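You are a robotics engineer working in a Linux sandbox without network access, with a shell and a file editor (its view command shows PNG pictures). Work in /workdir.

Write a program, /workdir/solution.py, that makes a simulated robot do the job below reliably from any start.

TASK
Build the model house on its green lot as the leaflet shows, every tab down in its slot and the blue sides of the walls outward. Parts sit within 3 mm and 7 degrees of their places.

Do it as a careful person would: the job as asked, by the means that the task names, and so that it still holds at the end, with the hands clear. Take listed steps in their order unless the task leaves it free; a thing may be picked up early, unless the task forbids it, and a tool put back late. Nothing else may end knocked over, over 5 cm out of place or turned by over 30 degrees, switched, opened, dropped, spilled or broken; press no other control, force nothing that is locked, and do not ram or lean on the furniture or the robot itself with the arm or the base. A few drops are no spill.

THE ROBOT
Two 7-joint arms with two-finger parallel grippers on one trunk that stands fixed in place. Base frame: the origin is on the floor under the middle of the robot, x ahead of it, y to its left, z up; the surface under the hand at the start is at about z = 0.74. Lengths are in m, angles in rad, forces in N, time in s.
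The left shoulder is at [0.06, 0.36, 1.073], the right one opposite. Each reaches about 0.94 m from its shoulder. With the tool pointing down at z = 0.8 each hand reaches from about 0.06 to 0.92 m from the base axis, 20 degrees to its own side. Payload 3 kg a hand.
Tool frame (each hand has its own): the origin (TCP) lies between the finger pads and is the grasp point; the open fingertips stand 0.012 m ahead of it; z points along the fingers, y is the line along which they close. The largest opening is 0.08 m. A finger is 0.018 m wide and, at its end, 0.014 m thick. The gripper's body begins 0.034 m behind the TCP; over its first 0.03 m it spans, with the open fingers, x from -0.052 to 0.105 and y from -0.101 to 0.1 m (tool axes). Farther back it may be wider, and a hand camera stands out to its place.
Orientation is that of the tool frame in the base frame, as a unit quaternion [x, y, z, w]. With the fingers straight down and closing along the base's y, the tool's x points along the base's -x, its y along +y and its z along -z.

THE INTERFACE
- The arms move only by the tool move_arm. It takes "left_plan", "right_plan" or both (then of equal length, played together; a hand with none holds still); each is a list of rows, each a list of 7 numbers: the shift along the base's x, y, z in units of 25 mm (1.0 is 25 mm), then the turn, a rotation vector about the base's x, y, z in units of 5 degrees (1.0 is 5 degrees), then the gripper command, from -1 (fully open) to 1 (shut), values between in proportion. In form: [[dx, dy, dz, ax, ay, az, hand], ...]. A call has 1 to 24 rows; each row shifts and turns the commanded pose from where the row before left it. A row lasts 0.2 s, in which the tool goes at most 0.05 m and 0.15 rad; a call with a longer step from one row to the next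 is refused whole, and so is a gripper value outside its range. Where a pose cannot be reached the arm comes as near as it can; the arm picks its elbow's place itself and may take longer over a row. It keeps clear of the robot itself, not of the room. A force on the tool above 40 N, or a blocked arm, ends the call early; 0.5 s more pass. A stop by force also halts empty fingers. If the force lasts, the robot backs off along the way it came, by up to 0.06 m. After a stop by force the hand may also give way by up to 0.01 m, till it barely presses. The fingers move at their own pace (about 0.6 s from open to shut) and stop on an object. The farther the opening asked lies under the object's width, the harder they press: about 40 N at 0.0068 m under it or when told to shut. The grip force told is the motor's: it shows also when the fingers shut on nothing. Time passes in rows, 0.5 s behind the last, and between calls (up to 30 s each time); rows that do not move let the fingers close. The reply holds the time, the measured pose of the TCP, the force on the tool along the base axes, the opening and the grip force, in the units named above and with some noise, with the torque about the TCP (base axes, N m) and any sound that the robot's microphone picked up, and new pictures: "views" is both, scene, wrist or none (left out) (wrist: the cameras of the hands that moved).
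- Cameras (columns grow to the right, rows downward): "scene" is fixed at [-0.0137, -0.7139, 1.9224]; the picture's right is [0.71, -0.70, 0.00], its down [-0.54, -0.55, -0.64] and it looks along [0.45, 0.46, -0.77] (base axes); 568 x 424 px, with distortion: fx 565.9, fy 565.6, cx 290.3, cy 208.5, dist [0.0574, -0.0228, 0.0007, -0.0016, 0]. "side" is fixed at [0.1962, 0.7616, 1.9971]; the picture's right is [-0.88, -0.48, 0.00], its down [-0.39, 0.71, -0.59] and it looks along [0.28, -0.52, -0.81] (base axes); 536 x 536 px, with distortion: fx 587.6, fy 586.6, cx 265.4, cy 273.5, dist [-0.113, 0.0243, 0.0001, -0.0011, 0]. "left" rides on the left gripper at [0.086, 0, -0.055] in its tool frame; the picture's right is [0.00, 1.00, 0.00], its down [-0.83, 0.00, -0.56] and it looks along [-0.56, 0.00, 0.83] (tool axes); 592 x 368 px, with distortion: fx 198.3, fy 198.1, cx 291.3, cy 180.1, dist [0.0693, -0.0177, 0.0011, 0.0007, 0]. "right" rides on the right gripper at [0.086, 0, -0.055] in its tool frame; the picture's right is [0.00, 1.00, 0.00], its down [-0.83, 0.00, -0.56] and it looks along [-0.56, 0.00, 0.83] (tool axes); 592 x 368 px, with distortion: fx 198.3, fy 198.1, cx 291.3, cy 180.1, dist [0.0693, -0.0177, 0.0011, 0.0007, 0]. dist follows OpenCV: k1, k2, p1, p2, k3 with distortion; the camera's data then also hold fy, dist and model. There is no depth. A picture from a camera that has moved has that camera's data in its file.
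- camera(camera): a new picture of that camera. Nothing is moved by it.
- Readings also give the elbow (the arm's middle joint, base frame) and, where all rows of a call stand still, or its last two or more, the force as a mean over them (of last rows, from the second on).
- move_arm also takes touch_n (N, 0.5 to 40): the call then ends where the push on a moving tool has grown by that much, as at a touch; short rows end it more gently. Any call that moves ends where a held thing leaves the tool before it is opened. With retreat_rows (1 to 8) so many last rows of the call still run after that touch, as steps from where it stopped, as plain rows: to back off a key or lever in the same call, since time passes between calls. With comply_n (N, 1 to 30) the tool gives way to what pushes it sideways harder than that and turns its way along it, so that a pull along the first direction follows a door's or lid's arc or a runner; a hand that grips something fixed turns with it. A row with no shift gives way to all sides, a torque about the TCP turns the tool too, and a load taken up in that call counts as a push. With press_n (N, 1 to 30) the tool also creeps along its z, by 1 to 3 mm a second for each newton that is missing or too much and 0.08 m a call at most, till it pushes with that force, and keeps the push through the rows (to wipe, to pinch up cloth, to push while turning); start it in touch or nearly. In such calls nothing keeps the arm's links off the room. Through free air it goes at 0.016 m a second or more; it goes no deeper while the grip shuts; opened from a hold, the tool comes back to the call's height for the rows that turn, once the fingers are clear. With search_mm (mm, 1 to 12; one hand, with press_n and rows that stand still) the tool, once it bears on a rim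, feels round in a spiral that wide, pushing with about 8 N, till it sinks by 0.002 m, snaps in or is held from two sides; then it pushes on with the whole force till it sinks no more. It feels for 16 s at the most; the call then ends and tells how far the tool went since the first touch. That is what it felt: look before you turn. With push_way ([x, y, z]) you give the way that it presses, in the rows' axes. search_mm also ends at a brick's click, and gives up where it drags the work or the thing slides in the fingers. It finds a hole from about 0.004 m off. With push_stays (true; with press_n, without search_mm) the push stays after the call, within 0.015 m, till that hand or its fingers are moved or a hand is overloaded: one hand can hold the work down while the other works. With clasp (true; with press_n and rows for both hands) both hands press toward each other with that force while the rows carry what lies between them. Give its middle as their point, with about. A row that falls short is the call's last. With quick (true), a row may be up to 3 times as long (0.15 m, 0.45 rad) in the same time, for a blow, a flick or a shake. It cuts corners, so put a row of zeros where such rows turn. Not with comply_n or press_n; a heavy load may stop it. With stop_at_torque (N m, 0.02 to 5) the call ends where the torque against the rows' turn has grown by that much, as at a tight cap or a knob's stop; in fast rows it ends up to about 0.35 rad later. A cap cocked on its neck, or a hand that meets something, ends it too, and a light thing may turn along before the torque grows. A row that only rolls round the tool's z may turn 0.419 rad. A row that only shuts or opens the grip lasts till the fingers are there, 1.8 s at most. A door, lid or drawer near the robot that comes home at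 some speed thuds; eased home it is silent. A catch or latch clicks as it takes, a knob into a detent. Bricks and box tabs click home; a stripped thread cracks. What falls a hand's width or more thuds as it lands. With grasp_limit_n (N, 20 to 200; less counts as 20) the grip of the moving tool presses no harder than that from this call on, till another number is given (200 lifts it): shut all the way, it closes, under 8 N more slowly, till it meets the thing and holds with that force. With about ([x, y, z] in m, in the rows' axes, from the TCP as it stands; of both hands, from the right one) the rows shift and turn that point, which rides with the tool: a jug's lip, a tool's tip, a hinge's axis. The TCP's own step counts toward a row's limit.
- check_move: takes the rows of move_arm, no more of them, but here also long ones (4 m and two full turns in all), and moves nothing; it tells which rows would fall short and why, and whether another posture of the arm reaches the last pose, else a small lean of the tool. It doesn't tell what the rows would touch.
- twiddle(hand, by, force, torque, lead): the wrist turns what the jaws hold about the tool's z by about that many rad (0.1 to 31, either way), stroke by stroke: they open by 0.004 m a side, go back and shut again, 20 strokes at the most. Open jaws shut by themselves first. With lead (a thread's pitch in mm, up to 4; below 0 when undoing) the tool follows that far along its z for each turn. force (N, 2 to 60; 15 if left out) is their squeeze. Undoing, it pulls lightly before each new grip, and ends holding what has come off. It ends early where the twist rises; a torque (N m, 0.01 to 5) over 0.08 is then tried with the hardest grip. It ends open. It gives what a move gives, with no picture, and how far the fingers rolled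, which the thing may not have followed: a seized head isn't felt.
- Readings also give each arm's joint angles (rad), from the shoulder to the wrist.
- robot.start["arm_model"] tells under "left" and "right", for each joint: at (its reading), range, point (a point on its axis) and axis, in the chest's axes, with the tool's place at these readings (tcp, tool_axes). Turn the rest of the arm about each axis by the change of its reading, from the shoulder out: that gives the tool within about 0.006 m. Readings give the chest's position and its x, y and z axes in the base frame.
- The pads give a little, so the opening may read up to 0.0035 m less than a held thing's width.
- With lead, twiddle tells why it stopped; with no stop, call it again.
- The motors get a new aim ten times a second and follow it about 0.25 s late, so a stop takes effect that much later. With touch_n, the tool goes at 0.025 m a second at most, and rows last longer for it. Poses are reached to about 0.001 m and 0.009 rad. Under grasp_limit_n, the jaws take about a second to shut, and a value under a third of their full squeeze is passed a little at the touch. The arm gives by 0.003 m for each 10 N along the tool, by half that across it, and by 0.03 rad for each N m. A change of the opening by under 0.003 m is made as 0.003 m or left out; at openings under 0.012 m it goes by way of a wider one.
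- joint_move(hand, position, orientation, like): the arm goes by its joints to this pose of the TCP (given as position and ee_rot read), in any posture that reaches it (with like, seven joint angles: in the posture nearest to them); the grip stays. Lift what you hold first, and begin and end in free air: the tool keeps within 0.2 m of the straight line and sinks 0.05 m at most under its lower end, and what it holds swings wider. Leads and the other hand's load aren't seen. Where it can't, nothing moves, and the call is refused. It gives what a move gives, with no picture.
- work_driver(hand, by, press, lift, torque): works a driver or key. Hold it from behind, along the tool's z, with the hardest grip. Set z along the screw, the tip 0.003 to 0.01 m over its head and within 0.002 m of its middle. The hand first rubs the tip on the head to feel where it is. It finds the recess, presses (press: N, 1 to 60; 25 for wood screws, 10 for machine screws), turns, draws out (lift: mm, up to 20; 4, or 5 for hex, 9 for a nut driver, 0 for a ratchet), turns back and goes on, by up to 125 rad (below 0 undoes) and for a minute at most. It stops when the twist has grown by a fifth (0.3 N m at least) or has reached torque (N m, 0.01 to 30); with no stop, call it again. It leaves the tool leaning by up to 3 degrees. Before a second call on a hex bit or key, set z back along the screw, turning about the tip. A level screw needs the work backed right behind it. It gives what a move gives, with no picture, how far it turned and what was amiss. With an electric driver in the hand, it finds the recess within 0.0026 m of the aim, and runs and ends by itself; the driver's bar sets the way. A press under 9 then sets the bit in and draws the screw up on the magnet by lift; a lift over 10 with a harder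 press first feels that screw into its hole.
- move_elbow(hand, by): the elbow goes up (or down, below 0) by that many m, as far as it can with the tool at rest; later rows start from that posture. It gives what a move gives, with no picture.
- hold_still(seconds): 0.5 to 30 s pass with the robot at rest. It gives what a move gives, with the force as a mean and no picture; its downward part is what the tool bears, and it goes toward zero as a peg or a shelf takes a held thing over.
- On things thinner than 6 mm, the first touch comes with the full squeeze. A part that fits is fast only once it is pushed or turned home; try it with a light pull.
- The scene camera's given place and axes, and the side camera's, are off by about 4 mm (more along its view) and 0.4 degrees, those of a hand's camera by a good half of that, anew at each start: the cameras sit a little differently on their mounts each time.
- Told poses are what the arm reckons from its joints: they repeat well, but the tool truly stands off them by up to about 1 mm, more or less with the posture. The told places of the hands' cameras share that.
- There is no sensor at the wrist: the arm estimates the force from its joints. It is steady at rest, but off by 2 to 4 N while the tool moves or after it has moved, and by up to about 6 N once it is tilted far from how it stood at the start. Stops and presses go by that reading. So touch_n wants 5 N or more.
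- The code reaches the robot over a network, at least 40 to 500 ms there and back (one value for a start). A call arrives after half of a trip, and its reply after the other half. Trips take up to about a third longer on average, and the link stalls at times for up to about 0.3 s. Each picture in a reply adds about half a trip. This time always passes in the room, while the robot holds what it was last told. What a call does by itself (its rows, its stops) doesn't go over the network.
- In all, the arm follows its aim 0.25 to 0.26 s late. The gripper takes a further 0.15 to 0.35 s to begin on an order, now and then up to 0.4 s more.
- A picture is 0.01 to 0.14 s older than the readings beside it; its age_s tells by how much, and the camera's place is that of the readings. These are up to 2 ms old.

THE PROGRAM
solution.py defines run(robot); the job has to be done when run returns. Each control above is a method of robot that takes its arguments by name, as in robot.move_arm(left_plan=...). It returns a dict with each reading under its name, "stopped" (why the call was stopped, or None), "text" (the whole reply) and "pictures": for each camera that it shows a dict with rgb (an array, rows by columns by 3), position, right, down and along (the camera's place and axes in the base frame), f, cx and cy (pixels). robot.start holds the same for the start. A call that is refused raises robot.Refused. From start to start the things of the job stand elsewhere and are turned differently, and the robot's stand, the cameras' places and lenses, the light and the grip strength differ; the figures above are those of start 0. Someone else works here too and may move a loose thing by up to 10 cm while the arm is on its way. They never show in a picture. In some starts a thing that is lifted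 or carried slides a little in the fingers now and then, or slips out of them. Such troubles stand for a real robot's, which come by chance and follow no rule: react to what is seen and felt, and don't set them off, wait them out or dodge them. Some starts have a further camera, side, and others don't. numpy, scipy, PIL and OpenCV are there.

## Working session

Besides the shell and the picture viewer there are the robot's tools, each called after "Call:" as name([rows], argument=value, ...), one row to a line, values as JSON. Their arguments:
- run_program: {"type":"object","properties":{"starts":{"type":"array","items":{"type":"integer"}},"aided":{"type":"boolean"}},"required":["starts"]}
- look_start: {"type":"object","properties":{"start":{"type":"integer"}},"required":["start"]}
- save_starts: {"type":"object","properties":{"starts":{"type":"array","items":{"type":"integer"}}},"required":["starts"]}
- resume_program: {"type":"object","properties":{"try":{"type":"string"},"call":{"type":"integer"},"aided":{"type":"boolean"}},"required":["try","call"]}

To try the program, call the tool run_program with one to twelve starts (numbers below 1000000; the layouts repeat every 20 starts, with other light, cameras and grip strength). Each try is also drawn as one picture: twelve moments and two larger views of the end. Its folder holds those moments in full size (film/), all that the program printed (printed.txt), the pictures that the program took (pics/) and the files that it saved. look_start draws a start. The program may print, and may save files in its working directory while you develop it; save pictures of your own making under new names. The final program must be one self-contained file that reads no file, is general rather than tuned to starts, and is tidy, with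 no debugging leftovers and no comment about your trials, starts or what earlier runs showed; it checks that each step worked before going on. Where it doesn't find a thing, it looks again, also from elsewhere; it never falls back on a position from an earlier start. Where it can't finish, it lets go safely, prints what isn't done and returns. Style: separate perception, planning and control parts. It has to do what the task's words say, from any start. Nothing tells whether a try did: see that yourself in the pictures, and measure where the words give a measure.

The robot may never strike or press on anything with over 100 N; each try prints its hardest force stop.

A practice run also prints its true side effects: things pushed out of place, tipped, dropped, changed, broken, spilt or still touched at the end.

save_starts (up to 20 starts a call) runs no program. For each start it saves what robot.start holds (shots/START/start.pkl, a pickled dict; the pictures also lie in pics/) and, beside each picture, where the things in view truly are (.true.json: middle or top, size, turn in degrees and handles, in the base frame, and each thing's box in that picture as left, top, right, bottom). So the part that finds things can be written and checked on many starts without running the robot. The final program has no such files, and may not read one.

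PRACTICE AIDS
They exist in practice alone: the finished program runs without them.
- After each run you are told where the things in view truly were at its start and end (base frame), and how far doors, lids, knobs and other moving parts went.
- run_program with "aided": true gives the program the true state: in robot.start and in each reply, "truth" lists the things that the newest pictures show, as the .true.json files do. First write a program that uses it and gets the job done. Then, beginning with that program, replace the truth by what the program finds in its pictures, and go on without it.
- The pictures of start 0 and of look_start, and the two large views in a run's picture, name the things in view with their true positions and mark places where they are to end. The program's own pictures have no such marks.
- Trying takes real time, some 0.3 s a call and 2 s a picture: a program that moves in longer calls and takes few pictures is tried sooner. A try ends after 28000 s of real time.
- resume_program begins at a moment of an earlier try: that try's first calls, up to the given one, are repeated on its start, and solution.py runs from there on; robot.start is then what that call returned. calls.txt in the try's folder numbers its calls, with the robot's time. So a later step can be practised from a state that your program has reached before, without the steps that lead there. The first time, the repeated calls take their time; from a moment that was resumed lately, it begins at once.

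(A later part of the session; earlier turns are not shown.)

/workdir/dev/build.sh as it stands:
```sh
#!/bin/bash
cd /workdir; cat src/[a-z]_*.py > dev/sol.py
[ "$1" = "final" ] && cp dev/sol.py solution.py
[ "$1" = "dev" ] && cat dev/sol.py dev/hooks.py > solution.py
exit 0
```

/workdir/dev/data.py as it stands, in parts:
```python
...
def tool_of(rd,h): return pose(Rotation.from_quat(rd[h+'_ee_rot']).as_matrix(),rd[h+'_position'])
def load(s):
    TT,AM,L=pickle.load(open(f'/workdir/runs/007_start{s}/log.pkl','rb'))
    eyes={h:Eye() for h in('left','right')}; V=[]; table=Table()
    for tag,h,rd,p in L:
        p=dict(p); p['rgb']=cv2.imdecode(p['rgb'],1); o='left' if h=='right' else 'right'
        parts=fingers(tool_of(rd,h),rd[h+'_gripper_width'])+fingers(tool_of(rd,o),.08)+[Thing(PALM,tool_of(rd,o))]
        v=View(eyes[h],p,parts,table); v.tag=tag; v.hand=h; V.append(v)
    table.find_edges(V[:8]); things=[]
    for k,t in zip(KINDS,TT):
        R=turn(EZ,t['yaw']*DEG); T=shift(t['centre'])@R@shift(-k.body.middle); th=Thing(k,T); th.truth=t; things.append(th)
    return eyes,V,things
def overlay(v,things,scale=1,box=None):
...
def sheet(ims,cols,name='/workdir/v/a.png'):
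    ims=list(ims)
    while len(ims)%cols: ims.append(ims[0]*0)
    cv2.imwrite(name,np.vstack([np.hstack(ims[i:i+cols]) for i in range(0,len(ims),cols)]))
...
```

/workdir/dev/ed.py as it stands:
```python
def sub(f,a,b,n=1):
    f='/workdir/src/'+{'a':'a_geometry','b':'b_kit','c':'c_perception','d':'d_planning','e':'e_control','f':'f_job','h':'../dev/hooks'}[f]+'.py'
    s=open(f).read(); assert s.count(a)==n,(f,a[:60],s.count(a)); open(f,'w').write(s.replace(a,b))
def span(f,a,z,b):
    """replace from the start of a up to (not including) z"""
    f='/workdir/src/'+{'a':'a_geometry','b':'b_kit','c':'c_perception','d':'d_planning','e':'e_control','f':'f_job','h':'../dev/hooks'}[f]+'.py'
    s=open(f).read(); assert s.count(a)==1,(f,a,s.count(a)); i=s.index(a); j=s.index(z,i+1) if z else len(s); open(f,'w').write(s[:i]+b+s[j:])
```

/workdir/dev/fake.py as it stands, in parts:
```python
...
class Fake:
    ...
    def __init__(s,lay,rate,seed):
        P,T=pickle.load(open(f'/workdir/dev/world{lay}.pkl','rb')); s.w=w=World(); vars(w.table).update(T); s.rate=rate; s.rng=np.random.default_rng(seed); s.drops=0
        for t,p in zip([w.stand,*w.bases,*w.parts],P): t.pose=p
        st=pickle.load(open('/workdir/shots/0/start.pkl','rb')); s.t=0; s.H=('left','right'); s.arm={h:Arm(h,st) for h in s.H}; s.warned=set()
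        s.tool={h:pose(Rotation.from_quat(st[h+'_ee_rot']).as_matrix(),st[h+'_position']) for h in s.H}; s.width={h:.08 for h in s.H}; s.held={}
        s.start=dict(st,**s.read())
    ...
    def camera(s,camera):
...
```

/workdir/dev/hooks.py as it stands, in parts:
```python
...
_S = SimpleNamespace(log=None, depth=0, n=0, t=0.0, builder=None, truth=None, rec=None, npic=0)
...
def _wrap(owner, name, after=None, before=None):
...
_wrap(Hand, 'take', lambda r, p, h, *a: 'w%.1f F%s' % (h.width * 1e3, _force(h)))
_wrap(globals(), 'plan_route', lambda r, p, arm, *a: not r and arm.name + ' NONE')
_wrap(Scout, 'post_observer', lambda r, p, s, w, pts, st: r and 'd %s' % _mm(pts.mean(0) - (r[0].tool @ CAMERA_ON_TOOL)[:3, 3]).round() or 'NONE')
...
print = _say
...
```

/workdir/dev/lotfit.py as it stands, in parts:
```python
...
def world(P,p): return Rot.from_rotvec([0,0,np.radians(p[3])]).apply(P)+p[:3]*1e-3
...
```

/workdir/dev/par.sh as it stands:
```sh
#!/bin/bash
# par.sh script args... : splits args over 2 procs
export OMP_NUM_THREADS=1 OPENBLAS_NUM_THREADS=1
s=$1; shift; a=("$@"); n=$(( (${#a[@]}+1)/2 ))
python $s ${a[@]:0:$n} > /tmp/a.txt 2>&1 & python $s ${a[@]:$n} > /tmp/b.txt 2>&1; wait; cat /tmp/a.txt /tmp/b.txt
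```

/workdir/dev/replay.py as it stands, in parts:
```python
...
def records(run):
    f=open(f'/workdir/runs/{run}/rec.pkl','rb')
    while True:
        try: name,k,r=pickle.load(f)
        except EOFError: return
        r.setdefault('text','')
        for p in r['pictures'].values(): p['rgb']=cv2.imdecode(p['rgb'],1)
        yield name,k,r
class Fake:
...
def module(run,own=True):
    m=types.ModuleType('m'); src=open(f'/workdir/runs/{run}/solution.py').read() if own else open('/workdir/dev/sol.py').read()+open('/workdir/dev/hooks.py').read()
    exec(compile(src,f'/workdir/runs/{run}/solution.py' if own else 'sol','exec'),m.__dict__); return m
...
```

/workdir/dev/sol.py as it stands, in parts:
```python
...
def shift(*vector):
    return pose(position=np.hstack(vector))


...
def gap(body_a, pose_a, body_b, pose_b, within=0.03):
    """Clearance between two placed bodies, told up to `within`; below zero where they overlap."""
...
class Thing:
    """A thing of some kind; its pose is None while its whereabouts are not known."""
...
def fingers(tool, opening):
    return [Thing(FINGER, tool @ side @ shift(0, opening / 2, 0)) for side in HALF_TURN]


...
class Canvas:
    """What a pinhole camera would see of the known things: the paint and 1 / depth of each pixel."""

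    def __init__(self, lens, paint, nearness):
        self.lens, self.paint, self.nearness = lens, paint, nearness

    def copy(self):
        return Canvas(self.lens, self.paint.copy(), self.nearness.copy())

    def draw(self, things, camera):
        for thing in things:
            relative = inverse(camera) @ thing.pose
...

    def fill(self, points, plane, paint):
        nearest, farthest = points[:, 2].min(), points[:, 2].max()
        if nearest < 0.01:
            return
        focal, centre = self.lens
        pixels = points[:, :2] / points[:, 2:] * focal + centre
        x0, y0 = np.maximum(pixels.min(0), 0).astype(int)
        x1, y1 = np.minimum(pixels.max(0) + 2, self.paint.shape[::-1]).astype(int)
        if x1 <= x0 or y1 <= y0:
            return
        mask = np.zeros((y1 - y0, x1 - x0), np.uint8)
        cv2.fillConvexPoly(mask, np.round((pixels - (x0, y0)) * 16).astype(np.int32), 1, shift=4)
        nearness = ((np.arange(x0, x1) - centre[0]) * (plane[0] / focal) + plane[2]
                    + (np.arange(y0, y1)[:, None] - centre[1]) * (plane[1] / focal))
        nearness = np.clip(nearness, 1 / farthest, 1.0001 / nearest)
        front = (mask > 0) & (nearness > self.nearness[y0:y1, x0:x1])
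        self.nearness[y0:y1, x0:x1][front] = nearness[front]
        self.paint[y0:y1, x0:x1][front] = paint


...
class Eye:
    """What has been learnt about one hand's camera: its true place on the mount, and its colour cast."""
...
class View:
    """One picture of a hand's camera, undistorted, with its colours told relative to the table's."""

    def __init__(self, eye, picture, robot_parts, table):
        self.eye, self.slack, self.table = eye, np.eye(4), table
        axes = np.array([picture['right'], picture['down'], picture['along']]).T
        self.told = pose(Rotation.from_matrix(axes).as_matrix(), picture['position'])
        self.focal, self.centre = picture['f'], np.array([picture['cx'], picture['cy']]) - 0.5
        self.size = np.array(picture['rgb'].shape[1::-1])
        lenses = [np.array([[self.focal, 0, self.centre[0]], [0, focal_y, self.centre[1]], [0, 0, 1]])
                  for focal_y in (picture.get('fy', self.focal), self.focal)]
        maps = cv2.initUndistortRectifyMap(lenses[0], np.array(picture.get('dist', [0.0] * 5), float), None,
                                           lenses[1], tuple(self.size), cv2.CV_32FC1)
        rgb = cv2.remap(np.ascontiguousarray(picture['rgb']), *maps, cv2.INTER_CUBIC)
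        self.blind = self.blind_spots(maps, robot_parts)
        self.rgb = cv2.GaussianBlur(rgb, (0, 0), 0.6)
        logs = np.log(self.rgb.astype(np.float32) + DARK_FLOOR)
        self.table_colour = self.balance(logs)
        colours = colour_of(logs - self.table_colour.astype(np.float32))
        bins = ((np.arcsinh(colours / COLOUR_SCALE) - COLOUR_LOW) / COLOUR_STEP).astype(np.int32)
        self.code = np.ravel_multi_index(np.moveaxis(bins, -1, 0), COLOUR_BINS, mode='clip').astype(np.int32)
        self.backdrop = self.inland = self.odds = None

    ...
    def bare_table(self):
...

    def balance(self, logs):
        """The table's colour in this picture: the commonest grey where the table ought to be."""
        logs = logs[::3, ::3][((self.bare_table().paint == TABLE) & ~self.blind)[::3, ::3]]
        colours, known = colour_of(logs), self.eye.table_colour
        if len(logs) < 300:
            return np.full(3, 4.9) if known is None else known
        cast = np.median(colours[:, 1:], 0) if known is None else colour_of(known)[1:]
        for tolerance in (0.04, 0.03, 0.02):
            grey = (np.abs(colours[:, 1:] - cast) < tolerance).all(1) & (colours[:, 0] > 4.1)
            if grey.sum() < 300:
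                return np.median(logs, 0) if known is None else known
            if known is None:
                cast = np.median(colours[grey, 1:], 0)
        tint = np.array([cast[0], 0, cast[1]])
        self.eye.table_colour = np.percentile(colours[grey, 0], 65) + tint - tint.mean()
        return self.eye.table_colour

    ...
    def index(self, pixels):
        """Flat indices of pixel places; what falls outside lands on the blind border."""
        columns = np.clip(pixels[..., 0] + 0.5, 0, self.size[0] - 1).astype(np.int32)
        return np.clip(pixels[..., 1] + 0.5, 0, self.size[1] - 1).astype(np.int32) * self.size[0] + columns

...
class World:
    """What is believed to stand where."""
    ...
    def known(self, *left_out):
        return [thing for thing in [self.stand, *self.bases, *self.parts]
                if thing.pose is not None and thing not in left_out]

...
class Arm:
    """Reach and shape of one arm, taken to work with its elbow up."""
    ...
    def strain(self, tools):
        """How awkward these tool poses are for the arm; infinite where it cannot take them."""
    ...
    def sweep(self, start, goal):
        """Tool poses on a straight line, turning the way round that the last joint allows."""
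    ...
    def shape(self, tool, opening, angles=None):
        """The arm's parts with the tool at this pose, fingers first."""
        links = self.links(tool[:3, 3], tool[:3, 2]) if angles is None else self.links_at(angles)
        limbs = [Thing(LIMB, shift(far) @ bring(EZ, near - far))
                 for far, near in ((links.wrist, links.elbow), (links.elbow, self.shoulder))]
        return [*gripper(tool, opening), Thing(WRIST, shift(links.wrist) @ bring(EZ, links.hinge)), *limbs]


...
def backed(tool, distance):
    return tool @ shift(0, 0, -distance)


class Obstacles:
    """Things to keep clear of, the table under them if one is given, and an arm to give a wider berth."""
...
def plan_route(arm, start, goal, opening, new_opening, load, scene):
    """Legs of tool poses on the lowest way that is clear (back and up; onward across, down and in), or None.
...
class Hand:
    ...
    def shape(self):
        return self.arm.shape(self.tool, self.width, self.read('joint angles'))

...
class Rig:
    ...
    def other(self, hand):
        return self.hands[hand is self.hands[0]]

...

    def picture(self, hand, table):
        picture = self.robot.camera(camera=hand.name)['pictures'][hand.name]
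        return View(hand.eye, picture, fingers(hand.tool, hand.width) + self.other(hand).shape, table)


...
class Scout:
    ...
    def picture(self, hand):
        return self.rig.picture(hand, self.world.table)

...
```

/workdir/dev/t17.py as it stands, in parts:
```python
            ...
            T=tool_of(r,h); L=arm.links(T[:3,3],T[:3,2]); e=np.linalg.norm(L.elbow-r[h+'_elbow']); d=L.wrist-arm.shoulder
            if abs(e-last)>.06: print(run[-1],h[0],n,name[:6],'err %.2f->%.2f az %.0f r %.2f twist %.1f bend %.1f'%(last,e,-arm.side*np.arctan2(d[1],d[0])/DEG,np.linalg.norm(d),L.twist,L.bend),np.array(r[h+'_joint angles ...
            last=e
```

```bash
cd /workdir/dev && python - <<'E'
from ed import *
sub('c','''        nearest, farthest = points[:, 2].min(), points[:, 2].max()
        if nearest < 0.01:
            return
        focal''','''        if points[:, 2].max() < self.NEAREST:
            return
        points = self.cropped(points)
        nearest, farthest = points[:, 2].min(), points[:, 2].max()
        focal''')
sub('c','''    def fill(self, points''','''    def cropped(self, points):
        """The part of a polygon that lies in front of the camera."""
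        depths, kept = points[:, 2] - self.NEAREST, []
        if depths.min() >= 0:
            return points
        for k in range(len(points)):
            if depths[k - 1] * depths[k] < 0:
                kept.append(points[k] + (points[k - 1] - points[k]) * depths[k] / (depths[k] - depths[k - 1]))
            if depths[k] >= 0:
                kept.append(points[k])
        return np.array(kept)

    def fill(self, points''')
sub('c','''the paint and 1 / depth of each pixel."""
''','''the paint and 1 / depth of each pixel."""
    NEAREST = 0.015
''')
sub('c','''    def __init__(self, eye, picture, robot_parts, table):''','''    def __init__(self, eye, picture, robot_parts, things, table):''')
sub('c','self.balance(logs)','self.balance(logs, things)')
sub('c','''    def balance(self, logs):''','''    def balance(self, logs, things):''')
sub('c','''logs = logs[::3, ::3][((self.bare_table().paint == TABLE) & ~self.blind)[::3, ::3]]''','''logs = logs[::3, ::3][((self.bare_table().draw(things, self.camera).paint == TABLE) & ~self.blind)[::3, ::3]]''')
sub('e','''    def picture(self, hand, table):''','''    def picture(self, hand, world):''')
sub('e','''        return View(hand.eye, picture, fingers(hand.tool, hand.width) + self.other(hand).shape, table)''','''        robot_parts = fingers(hand.tool, hand.width) + self.other(hand).shape
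        return View(hand.eye, picture, robot_parts, world.known(), world.table)''')
sub('f','self.rig.picture(hand, self.world.table)','self.rig.picture(hand, self.world)')
sub('h',"_wrap(globals(), 'plan_route', lambda r, p, arm, *a: not r and arm.name + ' NONE')","""def _noroute(r, p, *a):
    if r: return
    _S.noroute = getattr(_S, 'noroute', 0) + 1
    if _S.noroute < 4:
        arm, start, goal, o, no, load, scene = a
        _pickle.dump((arm.name, start, goal, o, no, load and (load.kind.name, load.pose), [(t.kind.name, t.pose) for t in scene.things], scene.berths, scene.floor), open(_S.log.name + '.route%d' % _S.noroute, 'wb'))
    return a[0].name + ' NONE'
_wrap(globals(), 'plan_route', _noroute)""")
E
sed -i 's/View(eyes\[h\],p,parts,table)/View(eyes[h],p,parts,[],table)/' data.py; ./build.sh; ./par.sh fake.py 6 9 | uniq -c
cat > route.py <<'E'
from data import *
st=pickle.load(open('/workdir/shots/0/start.pkl','rb')); K={k.name:k for k in vars(sol).values() if isinstance(k,Kind)}
def get(f):
    name,start,goal,o,no,load,things,berths,floor=pickle.load(open(f,'rb')); sc=Obstacles([Thing(K[n],p) for n,p in things]); sc.berths,sc.floor=berths,floor
    return Arm(name,st),start,goal,o,no,load and Thing(K[load[0]],load[1]),sc
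if __name__=='__main__':
  for f in sys.argv[1:]:
    arm,start,goal,o,no,load,sc=a=get(f); r=plan_route(*a); print(f,bool(r),start[:3,3],start[:3,2],goal[:3,3],goal[:3,2],o,no,load)
    def worst(T,w):
        c=[(gap(x.kind.body,x.pose,t.kind.body,t.pose,.05),x.kind.name,t.kind.name) for x in arm.shape(T,w)+([Thing(load.kind,T@load.pose)] if load else []) for t in sc.things]; d,x,t=min(c)
        return '%.0f:%s/%s:%.1f'%(d*1e3,x[:3],t[:3],arm.strain(T))
    if not r:
      for end,w in((start,o),(goal,no)):
        for back in(0,.05,.1): print(back,[worst(shift(0,0,h)@backed(end,back),w) for h in(0,.05,.1,.15,.2)])
      print([worst(T,max(o,no)) for T in arm.sweep(start,goal)[::2]])
E
python route.py /tmp/fake6.txt.route1
```

```text
      1 == 6
      1 the house is built
      1 calls 461 sim 866 cpu 91
      1 truly unseated []
      1 == 9
      1 setback: the sign has to be taken anew
      1 the house is built
      1 calls 487 sim 909 cpu 108
      1 truly unseated []Traceback (most recent call last):
  File "/workdir/dev/route.py", line 8, in <module>
    arm,start,goal,o,no,load,sc=a=get(f); r=plan_route(*a); print(f,bool(r),start[:3,3],start[:3,2],goal[:3,3],goal[:3,2],o,no,load)
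                                  ~~~^^^
  File "/workdir/dev/route.py", line 4, in get
    name,start,goal,o,no,load,things,berths,floor=pickle.load(open(f,'rb')); sc=Obstacles([Thing(K[n],p) for n,p in things]); sc.berths,sc.floor=berths,floor
                                                              ~~~~^^^^^^^^
FileNotFoundError: [Errno 2] No such file or directory: '/tmp/fake6.txt.route1'
```

```bash
cd /workdir/dev && ./build.sh dev; (nohup python fake.py 0 1 2 4 5 7 8 10 11 > /tmp/bg.txt 2>&1 &)
```

```text
(no output)
```

Call:
run_program(starts=[3,6,0,15], aided=true)

```text
start 3: the program ran to its end; ended at 1826 s after 823 calls; force stops 0; side effects: none; picture: runs/011_start3/film.png
truly, at the start (base frame, m): model lot middle [0.558, 0.047, 0.751], turned 152.0 degrees; notched hall wall middle [0.72, 0.277, 0.778], turned 18.0 degrees; cross wall middle [0.709, 0.309, 0.778], turned 18.0 degrees; cross wall middle [0.699, 0.341, 0.778], turned 18.0 degrees; window wall middle [0.688, 0.373, 0.779], turned 18.0 degrees; door wall middle [0.677, 0.406, 0.779], turned 18.0 degrees; gable wall middle [0.667, 0.438, 0.793], turned 18.0 degrees; gable wall middle [0.656, 0.47, 0.793], turned 18.0 degrees; picket fence middle [0.646, 0.503, 0.764], turned 18.0 degrees; model chimney middle [0.665, -0.16, 0.804], turned -90.0 degrees; model porch middle [0.79, -0.086, 0.766], turned -15.0 degrees; model cypress middle [0.605, -0.343, 0.753], turned 28.0 degrees; model cypress middle [0.585, -0.278, 0.753], turned -100.0 degrees; model cherry tree middle [0.549, -0.165, 0.774], turned 122.0 degrees; model yard sign middle [0.789, -0.14, 0.768], turned 111.0 degrees; model roof middle [0.837, -0.311, 0.764], turned 88.0 degrees
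truly, at the end (base frame, m): model lot middle [0.553, 0.042, 0.751], turned 151.0 degrees; notched hall wall middle [0.548, 0.011, 0.783], turned -29.0 degrees; cross wall middle [0.575, -0.005, 0.783], turned -119.0 degrees; cross wall middle [0.519, 0.027, 0.783], turned -119.0 degrees; window wall middle [0.522, -0.034, 0.785], turned -29.0 degrees; door wall middle [0.573, 0.056, 0.785], turned 151.0 degrees; gable wall middle [0.623, -0.032, 0.798], turned 61.0 degrees; gable wall middle [0.472, 0.054, 0.798], turned -119.0 degrees; picket fence middle [0.646, 0.503, 0.764], turned 18.0 degrees; model chimney middle [0.46, 0.061, 0.809], turned 150.0 degrees; model porch middle [0.611, 0.053, 0.78], turned -29.0 degrees; model cypress middle [0.488, 0.412, 0.753], turned 101.0 degrees; model cypress middle [0.585, -0.278, 0.753], turned -100.0 degrees; model cherry tree middle [0.478, 0.153, 0.787], turned 148.0 degrees; model yard sign middle [0.789, -0.14, 0.768], turned 111.0 degrees; model roof middle [0.548, 0.011, 0.836], turned 150.0 degrees
setback: the window wall is not seen to be seated
setback: the door wall slipped out of the fingers
setback: the door wall cannot be made out in the fingers
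setback: the chimney cannot be made out in the fingers
setback: the cherry tree is not seen where it was
setback: the cherry tree is not seen where it was
setback: the cypress or the lot has shifted
setback: the cypress or the lot has shifted
setback: the cypress or the lot has shifted
setback: the cypress or the lot has shifted
setback: the cypress or the lot has shifted
setback: the cypress or the lot has shifted
setback: the cypress or the lot has shifted
setback: the cypress does not go in
setback: the cypress or the lot has shifted
setback: the cypress or the lot has shifted
setback: the cypress or the lot has shifted
setback: the cypress or the lot has shifted
stopped: the cypress or the lot has shifted
not done: cypress, cypress, sign, fence
calls 823 sim 1826 cpu 164

start 6: the program ran to its end; ended at 1050 s after 514 calls; force stops 0; side effects: none; picture: runs/011_start6/film.png
truly, at the start (base frame, m): model lot middle [0.69, -0.1, 0.751], turned -90.0 degrees; notched hall wall middle [0.641, 0.108, 0.778], turned -11.0 degrees; cross wall middle [0.648, 0.141, 0.778], turned -11.0 degrees; cross wall middle [0.654, 0.175, 0.778], turned -11.0 degrees; window wall middle [0.661, 0.208, 0.779], turned -11.0 degrees; door wall middle [0.667, 0.241, 0.779], turned -11.0 degrees; gable wall middle [0.674, 0.275, 0.793], turned -11.0 degrees; gable wall middle [0.68, 0.308, 0.793], turned -11.0 degrees; picket fence middle [0.687, 0.341, 0.764], turned -11.0 degrees; model chimney middle [0.615, -0.31, 0.804], turned -90.0 degrees; model porch middle [0.49, -0.487, 0.766], turned 144.0 degrees; model cypress middle [0.849, -0.196, 0.753], turned 63.0 degrees; model cypress middle [0.549, -0.323, 0.753], turned 0.0 degrees; model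 cherry tree middle [0.514, -0.607, 0.774], turned -94.0 degrees; model yard sign middle [0.654, -0.45, 0.768], turned 90.0 degrees; model roof middle [0.78, -0.432, 0.764], turned -110.0 degrees
truly, at the end (base frame, m): model lot middle [0.69, -0.1, 0.751], turned -90.0 degrees; notched hall wall middle [0.72, -0.09, 0.783], turned -90.0 degrees; cross wall middle [0.72, -0.058, 0.783], turned -180.0 degrees; cross wall middle [0.72, -0.122, 0.783], turned -180.0 degrees; window wall middle [0.772, -0.09, 0.785], turned 90.0 degrees; door wall middle [0.668, -0.09, 0.785], turned -90.0 degrees; gable wall middle [0.72, -0.001, 0.799], turned -180.0 degrees; gable wall middle [0.72, -0.177, 0.798], turned 0.0 degrees; picket fence middle [0.687, 0.341, 0.764], turned -11.0 degrees; model chimney middle [0.72, -0.191, 0.809], turned -90.0 degrees; model porch middle [0.652, -0.055, 0.78], turned 90.0 degrees; model cypress middle [0.849, -0.196, 0.753], turned 63.0 degrees; model cypress middle [0.76, 0.028, 0.801], turned -123.0 degrees; model cherry tree middle [0.63, -0.22, 0.787], turned -67.0 degrees; model yard sign middle [0.654, -0.45, 0.768], turned 90.0 degrees; model roof middle [0.72, -0.089, 0.836], turned -90.0 degrees
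setback: the cross wall slipped out of the fingers
setback: the chimney or the lot has shifted
setback: the cypress or the lot has shifted
setback: the left hand has no clear way
setback: the left hand has no clear way
setback: the left hand has no clear way
setback: the left hand has no clear way
setback: the left hand has no clear way
setback: the left hand has no clear way
setback: the left hand has no clear way
setback: the left hand has no clear way
setback: the left hand has no clear way
setback: the left hand has no clear way
setback: the left hand has no clear way
stopped: the left hand has no clear way
setback: the left hand has no clear way
setback: the left hand has no clear way
setback: the left hand has no clear way
setback: the left hand has no clear way
setback: the left hand has no clear way
setback: the left hand has no clear way
setback: the left hand has no clear way
setback: the left hand has no clear way
setback: the left hand has no clear way
setback: the left hand has no clear way
setback: the left hand has no clear way
setback: the left hand has no clear way
stopped: the left hand has no clear way
not done: cypress, cypress, sign, fence
calls 514 sim 1050 cpu 85

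start 0: the program ran to its end; ended at 1593 s after 701 calls; force stops 0; side effects: none; picture: runs/011_start0/film.png
truly, at the start (base frame, m): model lot middle [0.566, 0.073, 0.751], turned 12.0 degrees; notched hall wall middle [0.737, 0.303, 0.778], turned 21.0 degrees; cross wall middle [0.724, 0.335, 0.778], turned 21.0 degrees; cross wall middle [0.712, 0.366, 0.778], turned 21.0 degrees; window wall middle [0.7, 0.398, 0.779], turned 21.0 degrees; door wall middle [0.687, 0.43, 0.779], turned 21.0 degrees; gable wall middle [0.675, 0.461, 0.793], turned 21.0 degrees; gable wall middle [0.663, 0.493, 0.793], turned 21.0 degrees; picket fence middle [0.65, 0.525, 0.764], turned 21.0 degrees; model chimney middle [0.565, -0.16, 0.804], turned -90.0 degrees; model porch middle [0.75, -0.354, 0.766], turned 148.0 degrees; model cypress middle [0.515, -0.456, 0.753], turned -166.0 degrees; model cypress middle [0.651, -0.486, 0.753], turned 153.0 degrees; model cherry tree middle [0.412, -0.135, 0.774], turned -26.0 degrees; model yard sign middle [0.711, -0.412, 0.768], turned 180.0 degrees; model roof middle [0.731, -0.217, 0.764], turned 6.0 degrees
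truly, at the end (base frame, m): model lot middle [0.565, 0.073, 0.751], turned 11.0 degrees; notched hall wall middle [0.55, 0.1, 0.783], turned 11.0 degrees; cross wall middle [0.518, 0.094, 0.783], turned -79.0 degrees; cross wall middle [0.581, 0.107, 0.783], turned -78.0 degrees; window wall middle [0.539, 0.151, 0.785], turned -169.0 degrees; door wall middle [0.56, 0.049, 0.785], turned 11.0 degrees; gable wall middle [0.464, 0.083, 0.798], turned -78.0 degrees; gable wall middle [0.635, 0.117, 0.798], turned 102.0 degrees; picket fence middle [0.65, 0.525, 0.764], turned 21.0 degrees; model chimney middle [0.648, 0.12, 0.809], turned 12.0 degrees; model porch middle [0.529, 0.027, 0.78], turned -169.0 degrees; model cypress middle [0.504, 0.234, 0.753], turned -65.0 degrees; model cypress middle [0.426, 0.116, 0.801], turned -131.0 degrees; model cherry tree middle [0.695, 0.038, 0.787], turned -122.0 degrees; model yard sign middle [0.711, -0.412, 0.768], turned 180.0 degrees; model roof middle [0.55, 0.1, 0.836], turned 11.0 degrees
setback: the window wall is not seen to be seated
setback: the cypress cannot be made out in the fingers
setback: the cypress cannot be made out in the fingers
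setback: the cypress cannot be made out in the fingers
setback: the cypress cannot be made out in the fingers
setback: the cypress cannot be made out in the fingers
setback: the cypress cannot be made out in the fingers
setback: the cypress cannot be made out in the fingers
setback: the cypress cannot be made out in the fingers
setback: the cypress cannot be made out in the fingers
setback: the cypress cannot be made out in the fingers
setback: the left hand has no clear way
setback: the left hand has no clear way
stopped: the left hand has no clear way
setback: there is nowhere to put the cypress down
setback: there is nowhere to put the cypress down
setback: there is nowhere to put the cypress down
setback: there is nowhere to put the cypress down
setback: there is nowhere to put the cypress down
setback: there is nowhere to put the cypress down
setback: there is nowhere to put the cypress down
setback: there is nowhere to put the cypress down
setback: there is nowhere to put the cypress down
setback: there is nowhere to put the cypress down
setback: there is nowhere to put the cypress down
setback: there is nowhere to put the cypress down
stopped: there is nowhere to put the cypress down
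not done: cypress, sign, fence
calls 701 sim 1593 cpu 126

start 15: the program ran to its end; ended at 1454 s after 654 calls; force stops 0; side effects: none; picture: runs/011_start15/film.png
truly, at the start (base frame, m): model lot middle [0.589, -0.037, 0.751], turned -17.0 degrees; notched hall wall middle [0.693, 0.186, 0.778], turned 0.0 degrees; cross wall middle [0.692, 0.22, 0.778], turned 0.0 degrees; cross wall middle [0.692, 0.254, 0.778], turned 0.0 degrees; window wall middle [0.692, 0.288, 0.779], turned 0.0 degrees; door wall middle [0.692, 0.322, 0.779], turned 0.0 degrees; gable wall middle [0.692, 0.356, 0.793], turned 0.0 degrees; gable wall middle [0.692, 0.39, 0.793], turned 0.0 degrees; picket fence middle [0.692, 0.424, 0.764], turned 0.0 degrees; model chimney middle [0.572, -0.288, 0.804], turned -88.0 degrees; model porch middle [0.506, -0.55, 0.76], turned 166.0 degrees; model cypress middle [0.514, -0.587, 0.753], turned -158.0 degrees; model cypress middle [0.531, -0.479, 0.753], turned -172.0 degrees; model cherry tree middle [0.381, -0.306, 0.774], turned -162.0 degrees; model yard sign middle [0.645, -0.575, 0.745], turned 100.0 degrees; model roof middle [0.81, -0.448, 0.764], turned 157.0 degrees
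truly, at the end (base frame, m): model lot middle [0.588, -0.038, 0.751], turned -17.0 degrees; notched hall wall middle [0.588, -0.006, 0.783], turned -17.0 degrees; cross wall middle [0.557, 0.003, 0.783], turned -107.0 degrees; cross wall middle [0.618, -0.016, 0.783], turned -107.0 degrees; window wall middle [0.603, 0.044, 0.785], turned 163.0 degrees; door wall middle [0.572, -0.056, 0.785], turned -17.0 degrees; gable wall middle [0.504, 0.019, 0.798], turned -107.0 degrees; gable wall middle [0.671, -0.032, 0.798], turned 73.0 degrees; picket fence middle [0.692, 0.424, 0.764], turned 0.0 degrees; model chimney middle [0.684, -0.036, 0.809], turned 163.0 degrees; model porch middle [0.534, -0.062, 0.78], turned -17.0 degrees; model cypress middle [0.721, -0.397, 0.753], turned 158.0 degrees; model cypress middle [0.531, -0.479, 0.753], turned -172.0 degrees; model cherry tree middle [0.686, -0.13, 0.787], turned 172.0 degrees; model yard sign middle [0.721, -0.547, 0.745], turned 100.0 degrees; model roof middle [0.589, -0.007, 0.836], turned -17.0 degrees
setback: the window wall is not seen to be seated
setback: there is no room to take the cypress
setback: there is no room to take the cypress
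setback: there is no room to take the cypress
setback: there is no room to take the cypress
setback: there is no room to take the cypress
setback: there is no room to take the cypress
setback: there is no room to take the cypress
setback: there is no room to take the cypress
setback: there is no room to take the cypress
setback: there is no room to take the cypress
setback: there is no room to take the cypress
setback: there is no room to take the cypress
stopped: there is no room to take the cypress
not done: cypress, cypress, sign, fence
calls 654 sim 1454 cpu 140
```

```bash
cd /workdir; uniq -c /tmp/bg.txt | cut -c1-100; ls runs/011_start6; python dev/route.py runs/011_start6/log.txt.route1 2>&1 | cut -c1-250
```

```text
      1 == 0
      1 setback: the window wall is not seen to be seated
      1 the house is built
      1 calls 473 sim 896 cpu 108
      1 truly unseated []
      1 == 1
      1 the house is built
      1 calls 467 sim 853 cpu 201
      1 truly unseated []
      1 == 2
      1 setback: there is no room to press the cross wall
      1 setback: the porch has to be taken anew
      1 setback: the roof cannot be made out in the fingers
      7 setback: the roof does not go in
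      1 setback: the roof or the lot has shifted
      1 setback: the cypress cannot be made out in the fingers
      2 setback: the cypress is not seen to be seated
      1 setback: the cypress has shifted in the fingers
      1 setback: the cypress cannot be made out in the fingers
      1 setback: the cypress or the lot has shifted
      1 setback: the cypress has to be taken anew
      5 setback: there is no room to take the cypress
      1 stopped: there is no room to take the cypress
      1 not done: cypress, cypress, sign, fence
      1 calls 806 sim 1594 cpu 539
      1 truly unseated ['cypress', 'cypress', 'sign', 'fence']
      1 == 4
      1 setback: the cypress cannot be made out in the fingers
      1 setback: the sign has to be taken anew
      1 the house is built
      1 calls 507 sim 961 cpu 646
      1 truly unseated []
      1 == 5
      1 setback: the gable does not go in
      3 setback: the gable or the lot has shifted
      1 setback: the gable does not go in
      3 setback: the gable or the lot has shifted
      1 setback: the gable does not go in
      2 setback: the gable or the lot has shifted
      1 setback: the gable does not go in
      1 stopped: the gable does not go in
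      1 not done: gable, gable, porch, chimney, roof, cherry tree, cypress, cypress, sign, fence
      1 calls 565 sim 885 cpu 748
      1 truly unseated ['gable', 'gable', 'porch', 'chimney', 'roof', 'cherry tree', 'cypress', 'cyp
      1 == 7
      8 setback: the cypress does not go in
      1 setback: the cypress or the lot has shifted
      2 setback: the cypress does not go in
      1 setback: the cypress or the lot has shifted
      1 stopped: the cypress or the lot has shifted
     12 setback: there is nowhere to put the cypress down
      1 stopped: there is nowhere to put the cypress down
      1 not done: cypress, cypress, sign, fence
      1 calls 763 sim 1278 cpu 896
      1 truly unseated ['cypress', 'sign', 'fence']
      1 == 8
     12 setback: the left hand has no clear way
      1 stopped: the left hand has no clear way
      1 not done: cypress, sign, fence
      1 calls 416 sim 776 cpu 1010
      1 truly unseated ['cypress', 'sign', 'fence']
      1 == 10
      1 setback: the cherry tree is not seen to be seated
     12 setback: the left hand has no clear way
      1 stopped: the left hand has no clear way
     12 setback: there is nowhere to put the cypress down
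      1 stopped: there is nowhere to put the cypress down
      1 not done: cypress, sign, fence
      1 calls 405 sim 755 cpu 1134
      1 truly unseated ['cypress', 'sign', 'fence']
      1 == 11
      1 setback: the window wall is not seen to be seated
      1 setback: the chimney cannot be made out in the fingers
      1 setback: there is no room to press the cherry tree
      1 the house is built
      1 calls 490 sim 932 cpu 1240
      1 truly unseated []
calls.txt
film
film.png
log.txt
log.txt.route1
log.txt.route2
log.txt.route3
pics
printed.txt
rec.pkl
solution.py
runs/011_start6/log.txt.route1 False [0.76 0.04 0.85] [ 0.01 -0.87 -0.49] [0.76 0.05 0.85] [ 0.01 -0.68 -0.73] 0.024 0.024 <sol.Thing object at 0x7f09db4a2510>
0 ['1:cyp/roo:1.0', '-1:cyp/roo:1.0', '32:cyp/roo:0.9', '50:cyp/che:0.9', '50:cyp/che:0.9']
0.05 ['37:cyp/roo:0.9', '34:cyp/roo:0.9', '50:cyp/che:0.9', '50:cyp/che:0.8', '50:cyp/che:0.8']
0.1 ['50:cyp/che:0.9', '50:cyp/che:0.8', '50:cyp/che:0.8', '50:cyp/che:0.8', '50:cyp/che:0.8']
0 ['14:cyp/lot:0.7', '21:cyp/roo:0.6', '32:cyp/roo:0.6', '50:cyp/che:0.6', '50:cyp/che:0.6']
0.05 ['50:cyp/che:0.6', '50:cyp/che:0.6', '50:cyp/che:0.6', '50:cyp/che:0.6', '50:cyp/che:0.6']
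0.1 ['50:cyp/che:0.6', '50:cyp/che:0.5', '50:cyp/che:0.5', '50:cyp/che:0.5', '50:cyp/che:0.6']
['8:cyp/roo:0.8', '14:cyp/lot:0.7']
```

```bash
cd /workdir && awk '/install cypress/{f=1} f' runs/011_start3/log.txt | cut -c1-4,16-175 | head -64
```

```text
 507 install cypress
 507  locate cypress
 513   search cypress v2 c2.7 e0.70 n3553 ok at [ 606. -344.  752.] z[ 47. -88.  -1.] ERR[ 0.7 -1.5 -1.5]
 513  pick right tilt8 g[ 6.9  4.  26. ] o35
 513  pick_up cypress
 515   raise_elbow right 0.08->0.06
 516   confirm True c2.7 e0.66 n2889 ok [-0.2  0.6  0.2] [-0.8 -0.3  0.7] ERR[ 1.  -0.7 -0.7]
 517   feel right - left [0.4 0.5 0.5] [0.1 0.1 0.2] F[ 1.3 -0.4  1.2] w34.8
 518   feel right - left [-0.7 -0.5 -0.9] [ 0.1  0.1 -0.3] F[ 1.8 -0.2  2.5] w34.8
 519   take w24.9 F[ 1.8 -0.2  2.5]
 520   feel right - left [0.1 0.3 0.4] [0. 0. 0.] F[ 1.9 -0.5  0.1] w24.9
 520  place NONE
 520  hand_over right
 525   fit_in_hand True in tool [ 1.  -0.1 -1.8] [0.1 0.6 0. ] ERR[-0.5 -0.4 -0.2]
 526   feel left - left [ 0.2 -0.1  0.6] [-0.1  0.2  0.1] F[ 2.1 -0.8  1.4] w42.2
 527   feel left - left [0.2 0.6 0.1] [-0.1  0.   0.1] F[ 0.8 -1.7  1.7] w42.2
 528   take w24.4 F[ 2.  -0.6  0.4]
 532   raise_elbow right 0.16->0.08
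 533   unwind right 0.08->0.00 [-0.4 -0.7 -0.   2.6 -0.   1.2 -0.4]
 533  place left tilt0 k23 c0.2
 533  insert left
 536   post_observer d [ -70.  260. -119.]
 538    fit_with_lot part c2.3 e0.71 n5174 ok lot c1.5 e0.82 n5648 ok dlot [-1.7  0.6 -0.9] [ 0.   0.1 -0.1] seat [-16.3  -4.8  23. ] [ 0.4 -0.  -0. ] slack ['[0.  
 538   fit_in_hand True in tool [-0.4 -0.  -0.3] [ 0.2  0.2 -0. ] ERR[-0.1 -0.   0.7]
 538   lower left
 539    feel left - left [-0.3  0.   0. ] [ 0.1 -0.   0. ] F[ 0.5 -2.5 -0.9] w24.4
 540    feel left - left [-0.3  0.2  0.4] [ 0.1 -0.   0. ] F[-1.  -3.3 -1.4] w24.4
 541    feel left - left [ 0.4 -0.7 -0.1] [ 0.1 -0.   0. ] F[ 1.5 -1.2 -1.3] w24.4
 542    feel left - left [-0.1  0.1 -0.2] [-0.3  0.3 -0. ] F[ 1.2  0.1 -1.6] w24.4
 543    feel left - left [-0.3  0.1  0.2] [-0.2 -0.4 -0. ] F[ 0.8  1.1 -1. ] w24.4
 544    feel left - left [ 0.5 -0.3  1.7] [ 0.2  0.1 -0.1] F[-0.1  1.   2.1] w24.4
 546   absent ['gable']
 546   absent ['gable']
 546   search gable v2 c1.3 e0.96 n484 ok at [624. -36. 799.] z[ -0.  -0. 100.] ERR[ 0.7 -3.2  0.8]
 546    fit_with_lot part c1.6 e0.70 n2859 ok lot c2.0 e0.74 n4581 ok dlot [ 1.1  0.1 -0.2] [-0.   0.  -0.1] seat [-3.   0.4  1.2] [-0.4  4.1  0. ] slack ['[-0.3  0
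 546   fit_in_hand True in tool [-3.1 -0.8 -0.8] [ 0.8 -4.2 -0.1] ERR[ 0.1 -0.8  0.6]
 547   feel left - left [-0.7  0.3 -2.2] [-0.  -0.1  0.1] F[ 0.4  0.5 -3.3] w24.4
 549    fit_with_lot part c2.3 e0.74 n4095 ok lot c1.1 e0.81 n5868 ok dlot [1.2 1.7 0.8] [ 0.1 -0.1  0.1] seat [-6.3  1.4 21. ] [-1.9  8.9  0. ] slack ['[-0.7  1.  
 549   fit_in_hand True in tool [-3.8  0.2 -1.8] [-0.3 -4.9 -0.1] ERR[-0.1 -0.7  2.6]
 549 SAY setback: the cypress or the lot has shifted
 549 recover Setback('the cypress or the lot has shifted')
 549 install cypress
 549  place left tilt9 k23 c0.2
 549  insert left
 552   post_observer d [-135.  233. -119.]
 554    fit_with_lot part c2.3 e0.69 n5144 ok lot c1.8 e0.81 n7956 ok dlot [-2.1 -1.2 -0.4] [-0.   0.2  0. ] seat [-7.6 -4.7 22.1] [ 1.1 -5.8 -0. ] slack ['[0.2 0.7
 554   fit_in_hand True in tool [6.3 0.9 1.6] [-0.4  6.   0. ] ERR[-1.   0.9  1.3]
 555   feel left - left [0.3 0.4 0.9] [-0.1 -0.1  0.1] F[ 0.9  0.2 -1.3] w24.4
 557    fit_with_lot part c2.3 e0.72 n5251 ok lot c1.2 e0.83 n7915 ok dlot [ 0.1 -0.2 -0.3] [-0.1 -0.   0.1] seat [-13.2  -3.4  22.4] [ 0.3 -0.9  0. ] slack ['[ 0.1
 557   fit_in_hand True in tool [ 0.1 -0.4  0.6] [ 0.  1. -0.] ERR[-1.4  0.   0.7]
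 557   lower left
 558    feel left - left [ 0.5 -0.2 -0.2] [ 0.2  0.4 -0.1] F[ 0.6 -1.5 -1.4] w24.4
 559    feel left - left [-0.3 -0.6 -0.5] [ 0.3 -0.2  0.1] F[-0.5  0.1 -1.6] w24.4
 560    feel left - left [0.5 0.4 0.6] [-0.1  0.1  0. ] F[ 0.1 -0.1 -0.6] w24.4
 561    feel left - left [-1.1  0.2 -0.2] [-0.1  0.1 -0.1] F[1.5 0.1 0.3] w24.4
 562    feel left - left [0.2 0.4 0.3] [-0.1 -0.6  0.1] F[0.8 0.1 0. ] w24.4
 563    feel left - left [ 1.  -0.2  2.6] [-0.1  0.1  0. ] F[-1.5 -1.8  5. ] w24.4
 565    fit_with_lot part c1.6 e0.71 n3236 ok lot c2.0 e0.80 n4576 ok dlot [ 0.8  0.7 -0.3] [-0.1  0.  -0.1] seat [-5.1  0.1  2.1] [-0.4  4.1  0. ] slack ['[-0.3  0
 565   fit_in_hand True in tool [-4.2 -0.8 -0.9] [ 0.6 -4.1 -0. ] ERR[ 0.2 -1.1  1.2]
 566   feel left - left [-0.4  0.7 -3.2] [-0.   0.  -0.1] F[ 0.2 -0.3 -1.6] w24.4
 568    fit_with_lot part c2.2 e0.70 n4230 ok lot c1.1 e0.83 n5853 ok dlot [ 0.6  0.3 -0.1] [-0. -0. -0.] seat [-5.7 -0.2 20.1] [-1.2  6.3  0. ] slack ['[-0.6  0.5 
 568   fit_in_hand True in tool [-1.8  0.3 -1.3] [-0.3 -2.4 -0. ] ERR[-0.1 -0.3  2. ]
 568 SAY setback: the cypress or the lot has shifted
 568 recover Setback('the cypress or the lot has shifted')
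```

```bash
cd /workdir/dev && cat > see.py <<'E'
"""see.py RUN scale w h name call[,call..]: state after each call, last two views with overlay, centred on the named (or held) part. Caches states."""
from replay import *
import functools
def states(run,calls):
    f=f'/tmp/{run}.states'; S=pickle.load(open(f,'rb')) if os.path.exists(f) else None
    if S is None:
        m=module(run); S={}; shots=[]
        class F(Fake):
            def __getattr__(s,name):
                g=Fake.__getattr__(s,name)
                def call(**k):
                    b=m._S.builder; W=b.world
                    S[s.n]=dict(poses=[t.pose for t in [W.stand,*W.bases,*W.parts]],table=dict(vars(W.table)),hands=[(h.name,h.eye.mount,h.eye.table_colour,h.part and W.parts.index(h.part),h.grasp,h.part_width,h.tool,h.width) for h in b.rig.hands],placed=len(b.placed))
                    return g(**k)
                return call
        try: m.run(F(run,10**9),open(os.devnull,'w'))
        except Stop: pass
        pickle.dump(S,open(f,'wb'))
    return S
from data import *
def scene(run,n,pics=None):
    """world as believed after call n (just before n+1), with the views of the given calls"""
    S=states(run,0)[n]; w=World(); vars(w.table).update(S['table'])
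    for t,p in zip([w.stand,*w.bases,*w.parts],S['poses']): t.pose=p
    eyes={}; w.held=None; w.S=S
    for name,mount,col,part,grasp,pw,tool,width in S['hands']:
        e=eyes[name]=Eye(); e.mount,e.table_colour=mount,col
        if part is not None: w.held,w.tool,w.hand,w.grasp,w.width=w.parts[part],tool,name,grasp,pw
    V=[]; rd=None
    for i,(name,k,r) in enumerate(records(run)):
        if i==0: w.arms=[Arm(h,r) for h in('left','right')]; A=dict(zip(('left','right'),w.arms))
        if name!='camera': rd=r
        elif i in (pics or (n-1,n)):
            h=k['camera']; o='left' if h=='right' else 'right'; w.truth=r.get('truth')
            V.append(View(eyes[h],r['pictures'][h],fingers(tool_of(rd,h),rd[h+'_gripper_width'])+A[o].shape(tool_of(rd,o),rd[o+'_gripper_width'],np.array(rd[o+'_joint angles'])),w.known(),w.table))
        if i>=n: break
    return w,V
if __name__=='__main__':
    run,sc,W,H,name=sys.argv[1:6]; ims=[]
    for n in sys.argv[6:]:
        pics=list(map(int,n.split(','))); w,V=scene(run,pics[-1],pics if len(pics)>1 else None); p=w.held if name=='held' else w.parts[int(name)]
        ims+=[overlay(v,w.known(w.stand),float(sc),(p.middle,(int(W),int(H)))) for v in V]
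    sheet(ims,min(4,len(ims)))
E
sed -i 's/^        for p in r\[.pictures.\].values(): p\[.rgb.\]=cv2.imdecode.*/        for p in r["pictures"].values(): p["rgb"]=Lazy(p["rgb"]) if 0 else cv2.imdecode(p["rgb"],1)/; s/Lazy(p\["rgb"\]) if 0 else //' replay.py
time python see.py 011_start3 3 400 400 held 538 546 > /dev/null
```

```text
real	2m41.545s
user	2m34.897s
sys	0m1.075s
```

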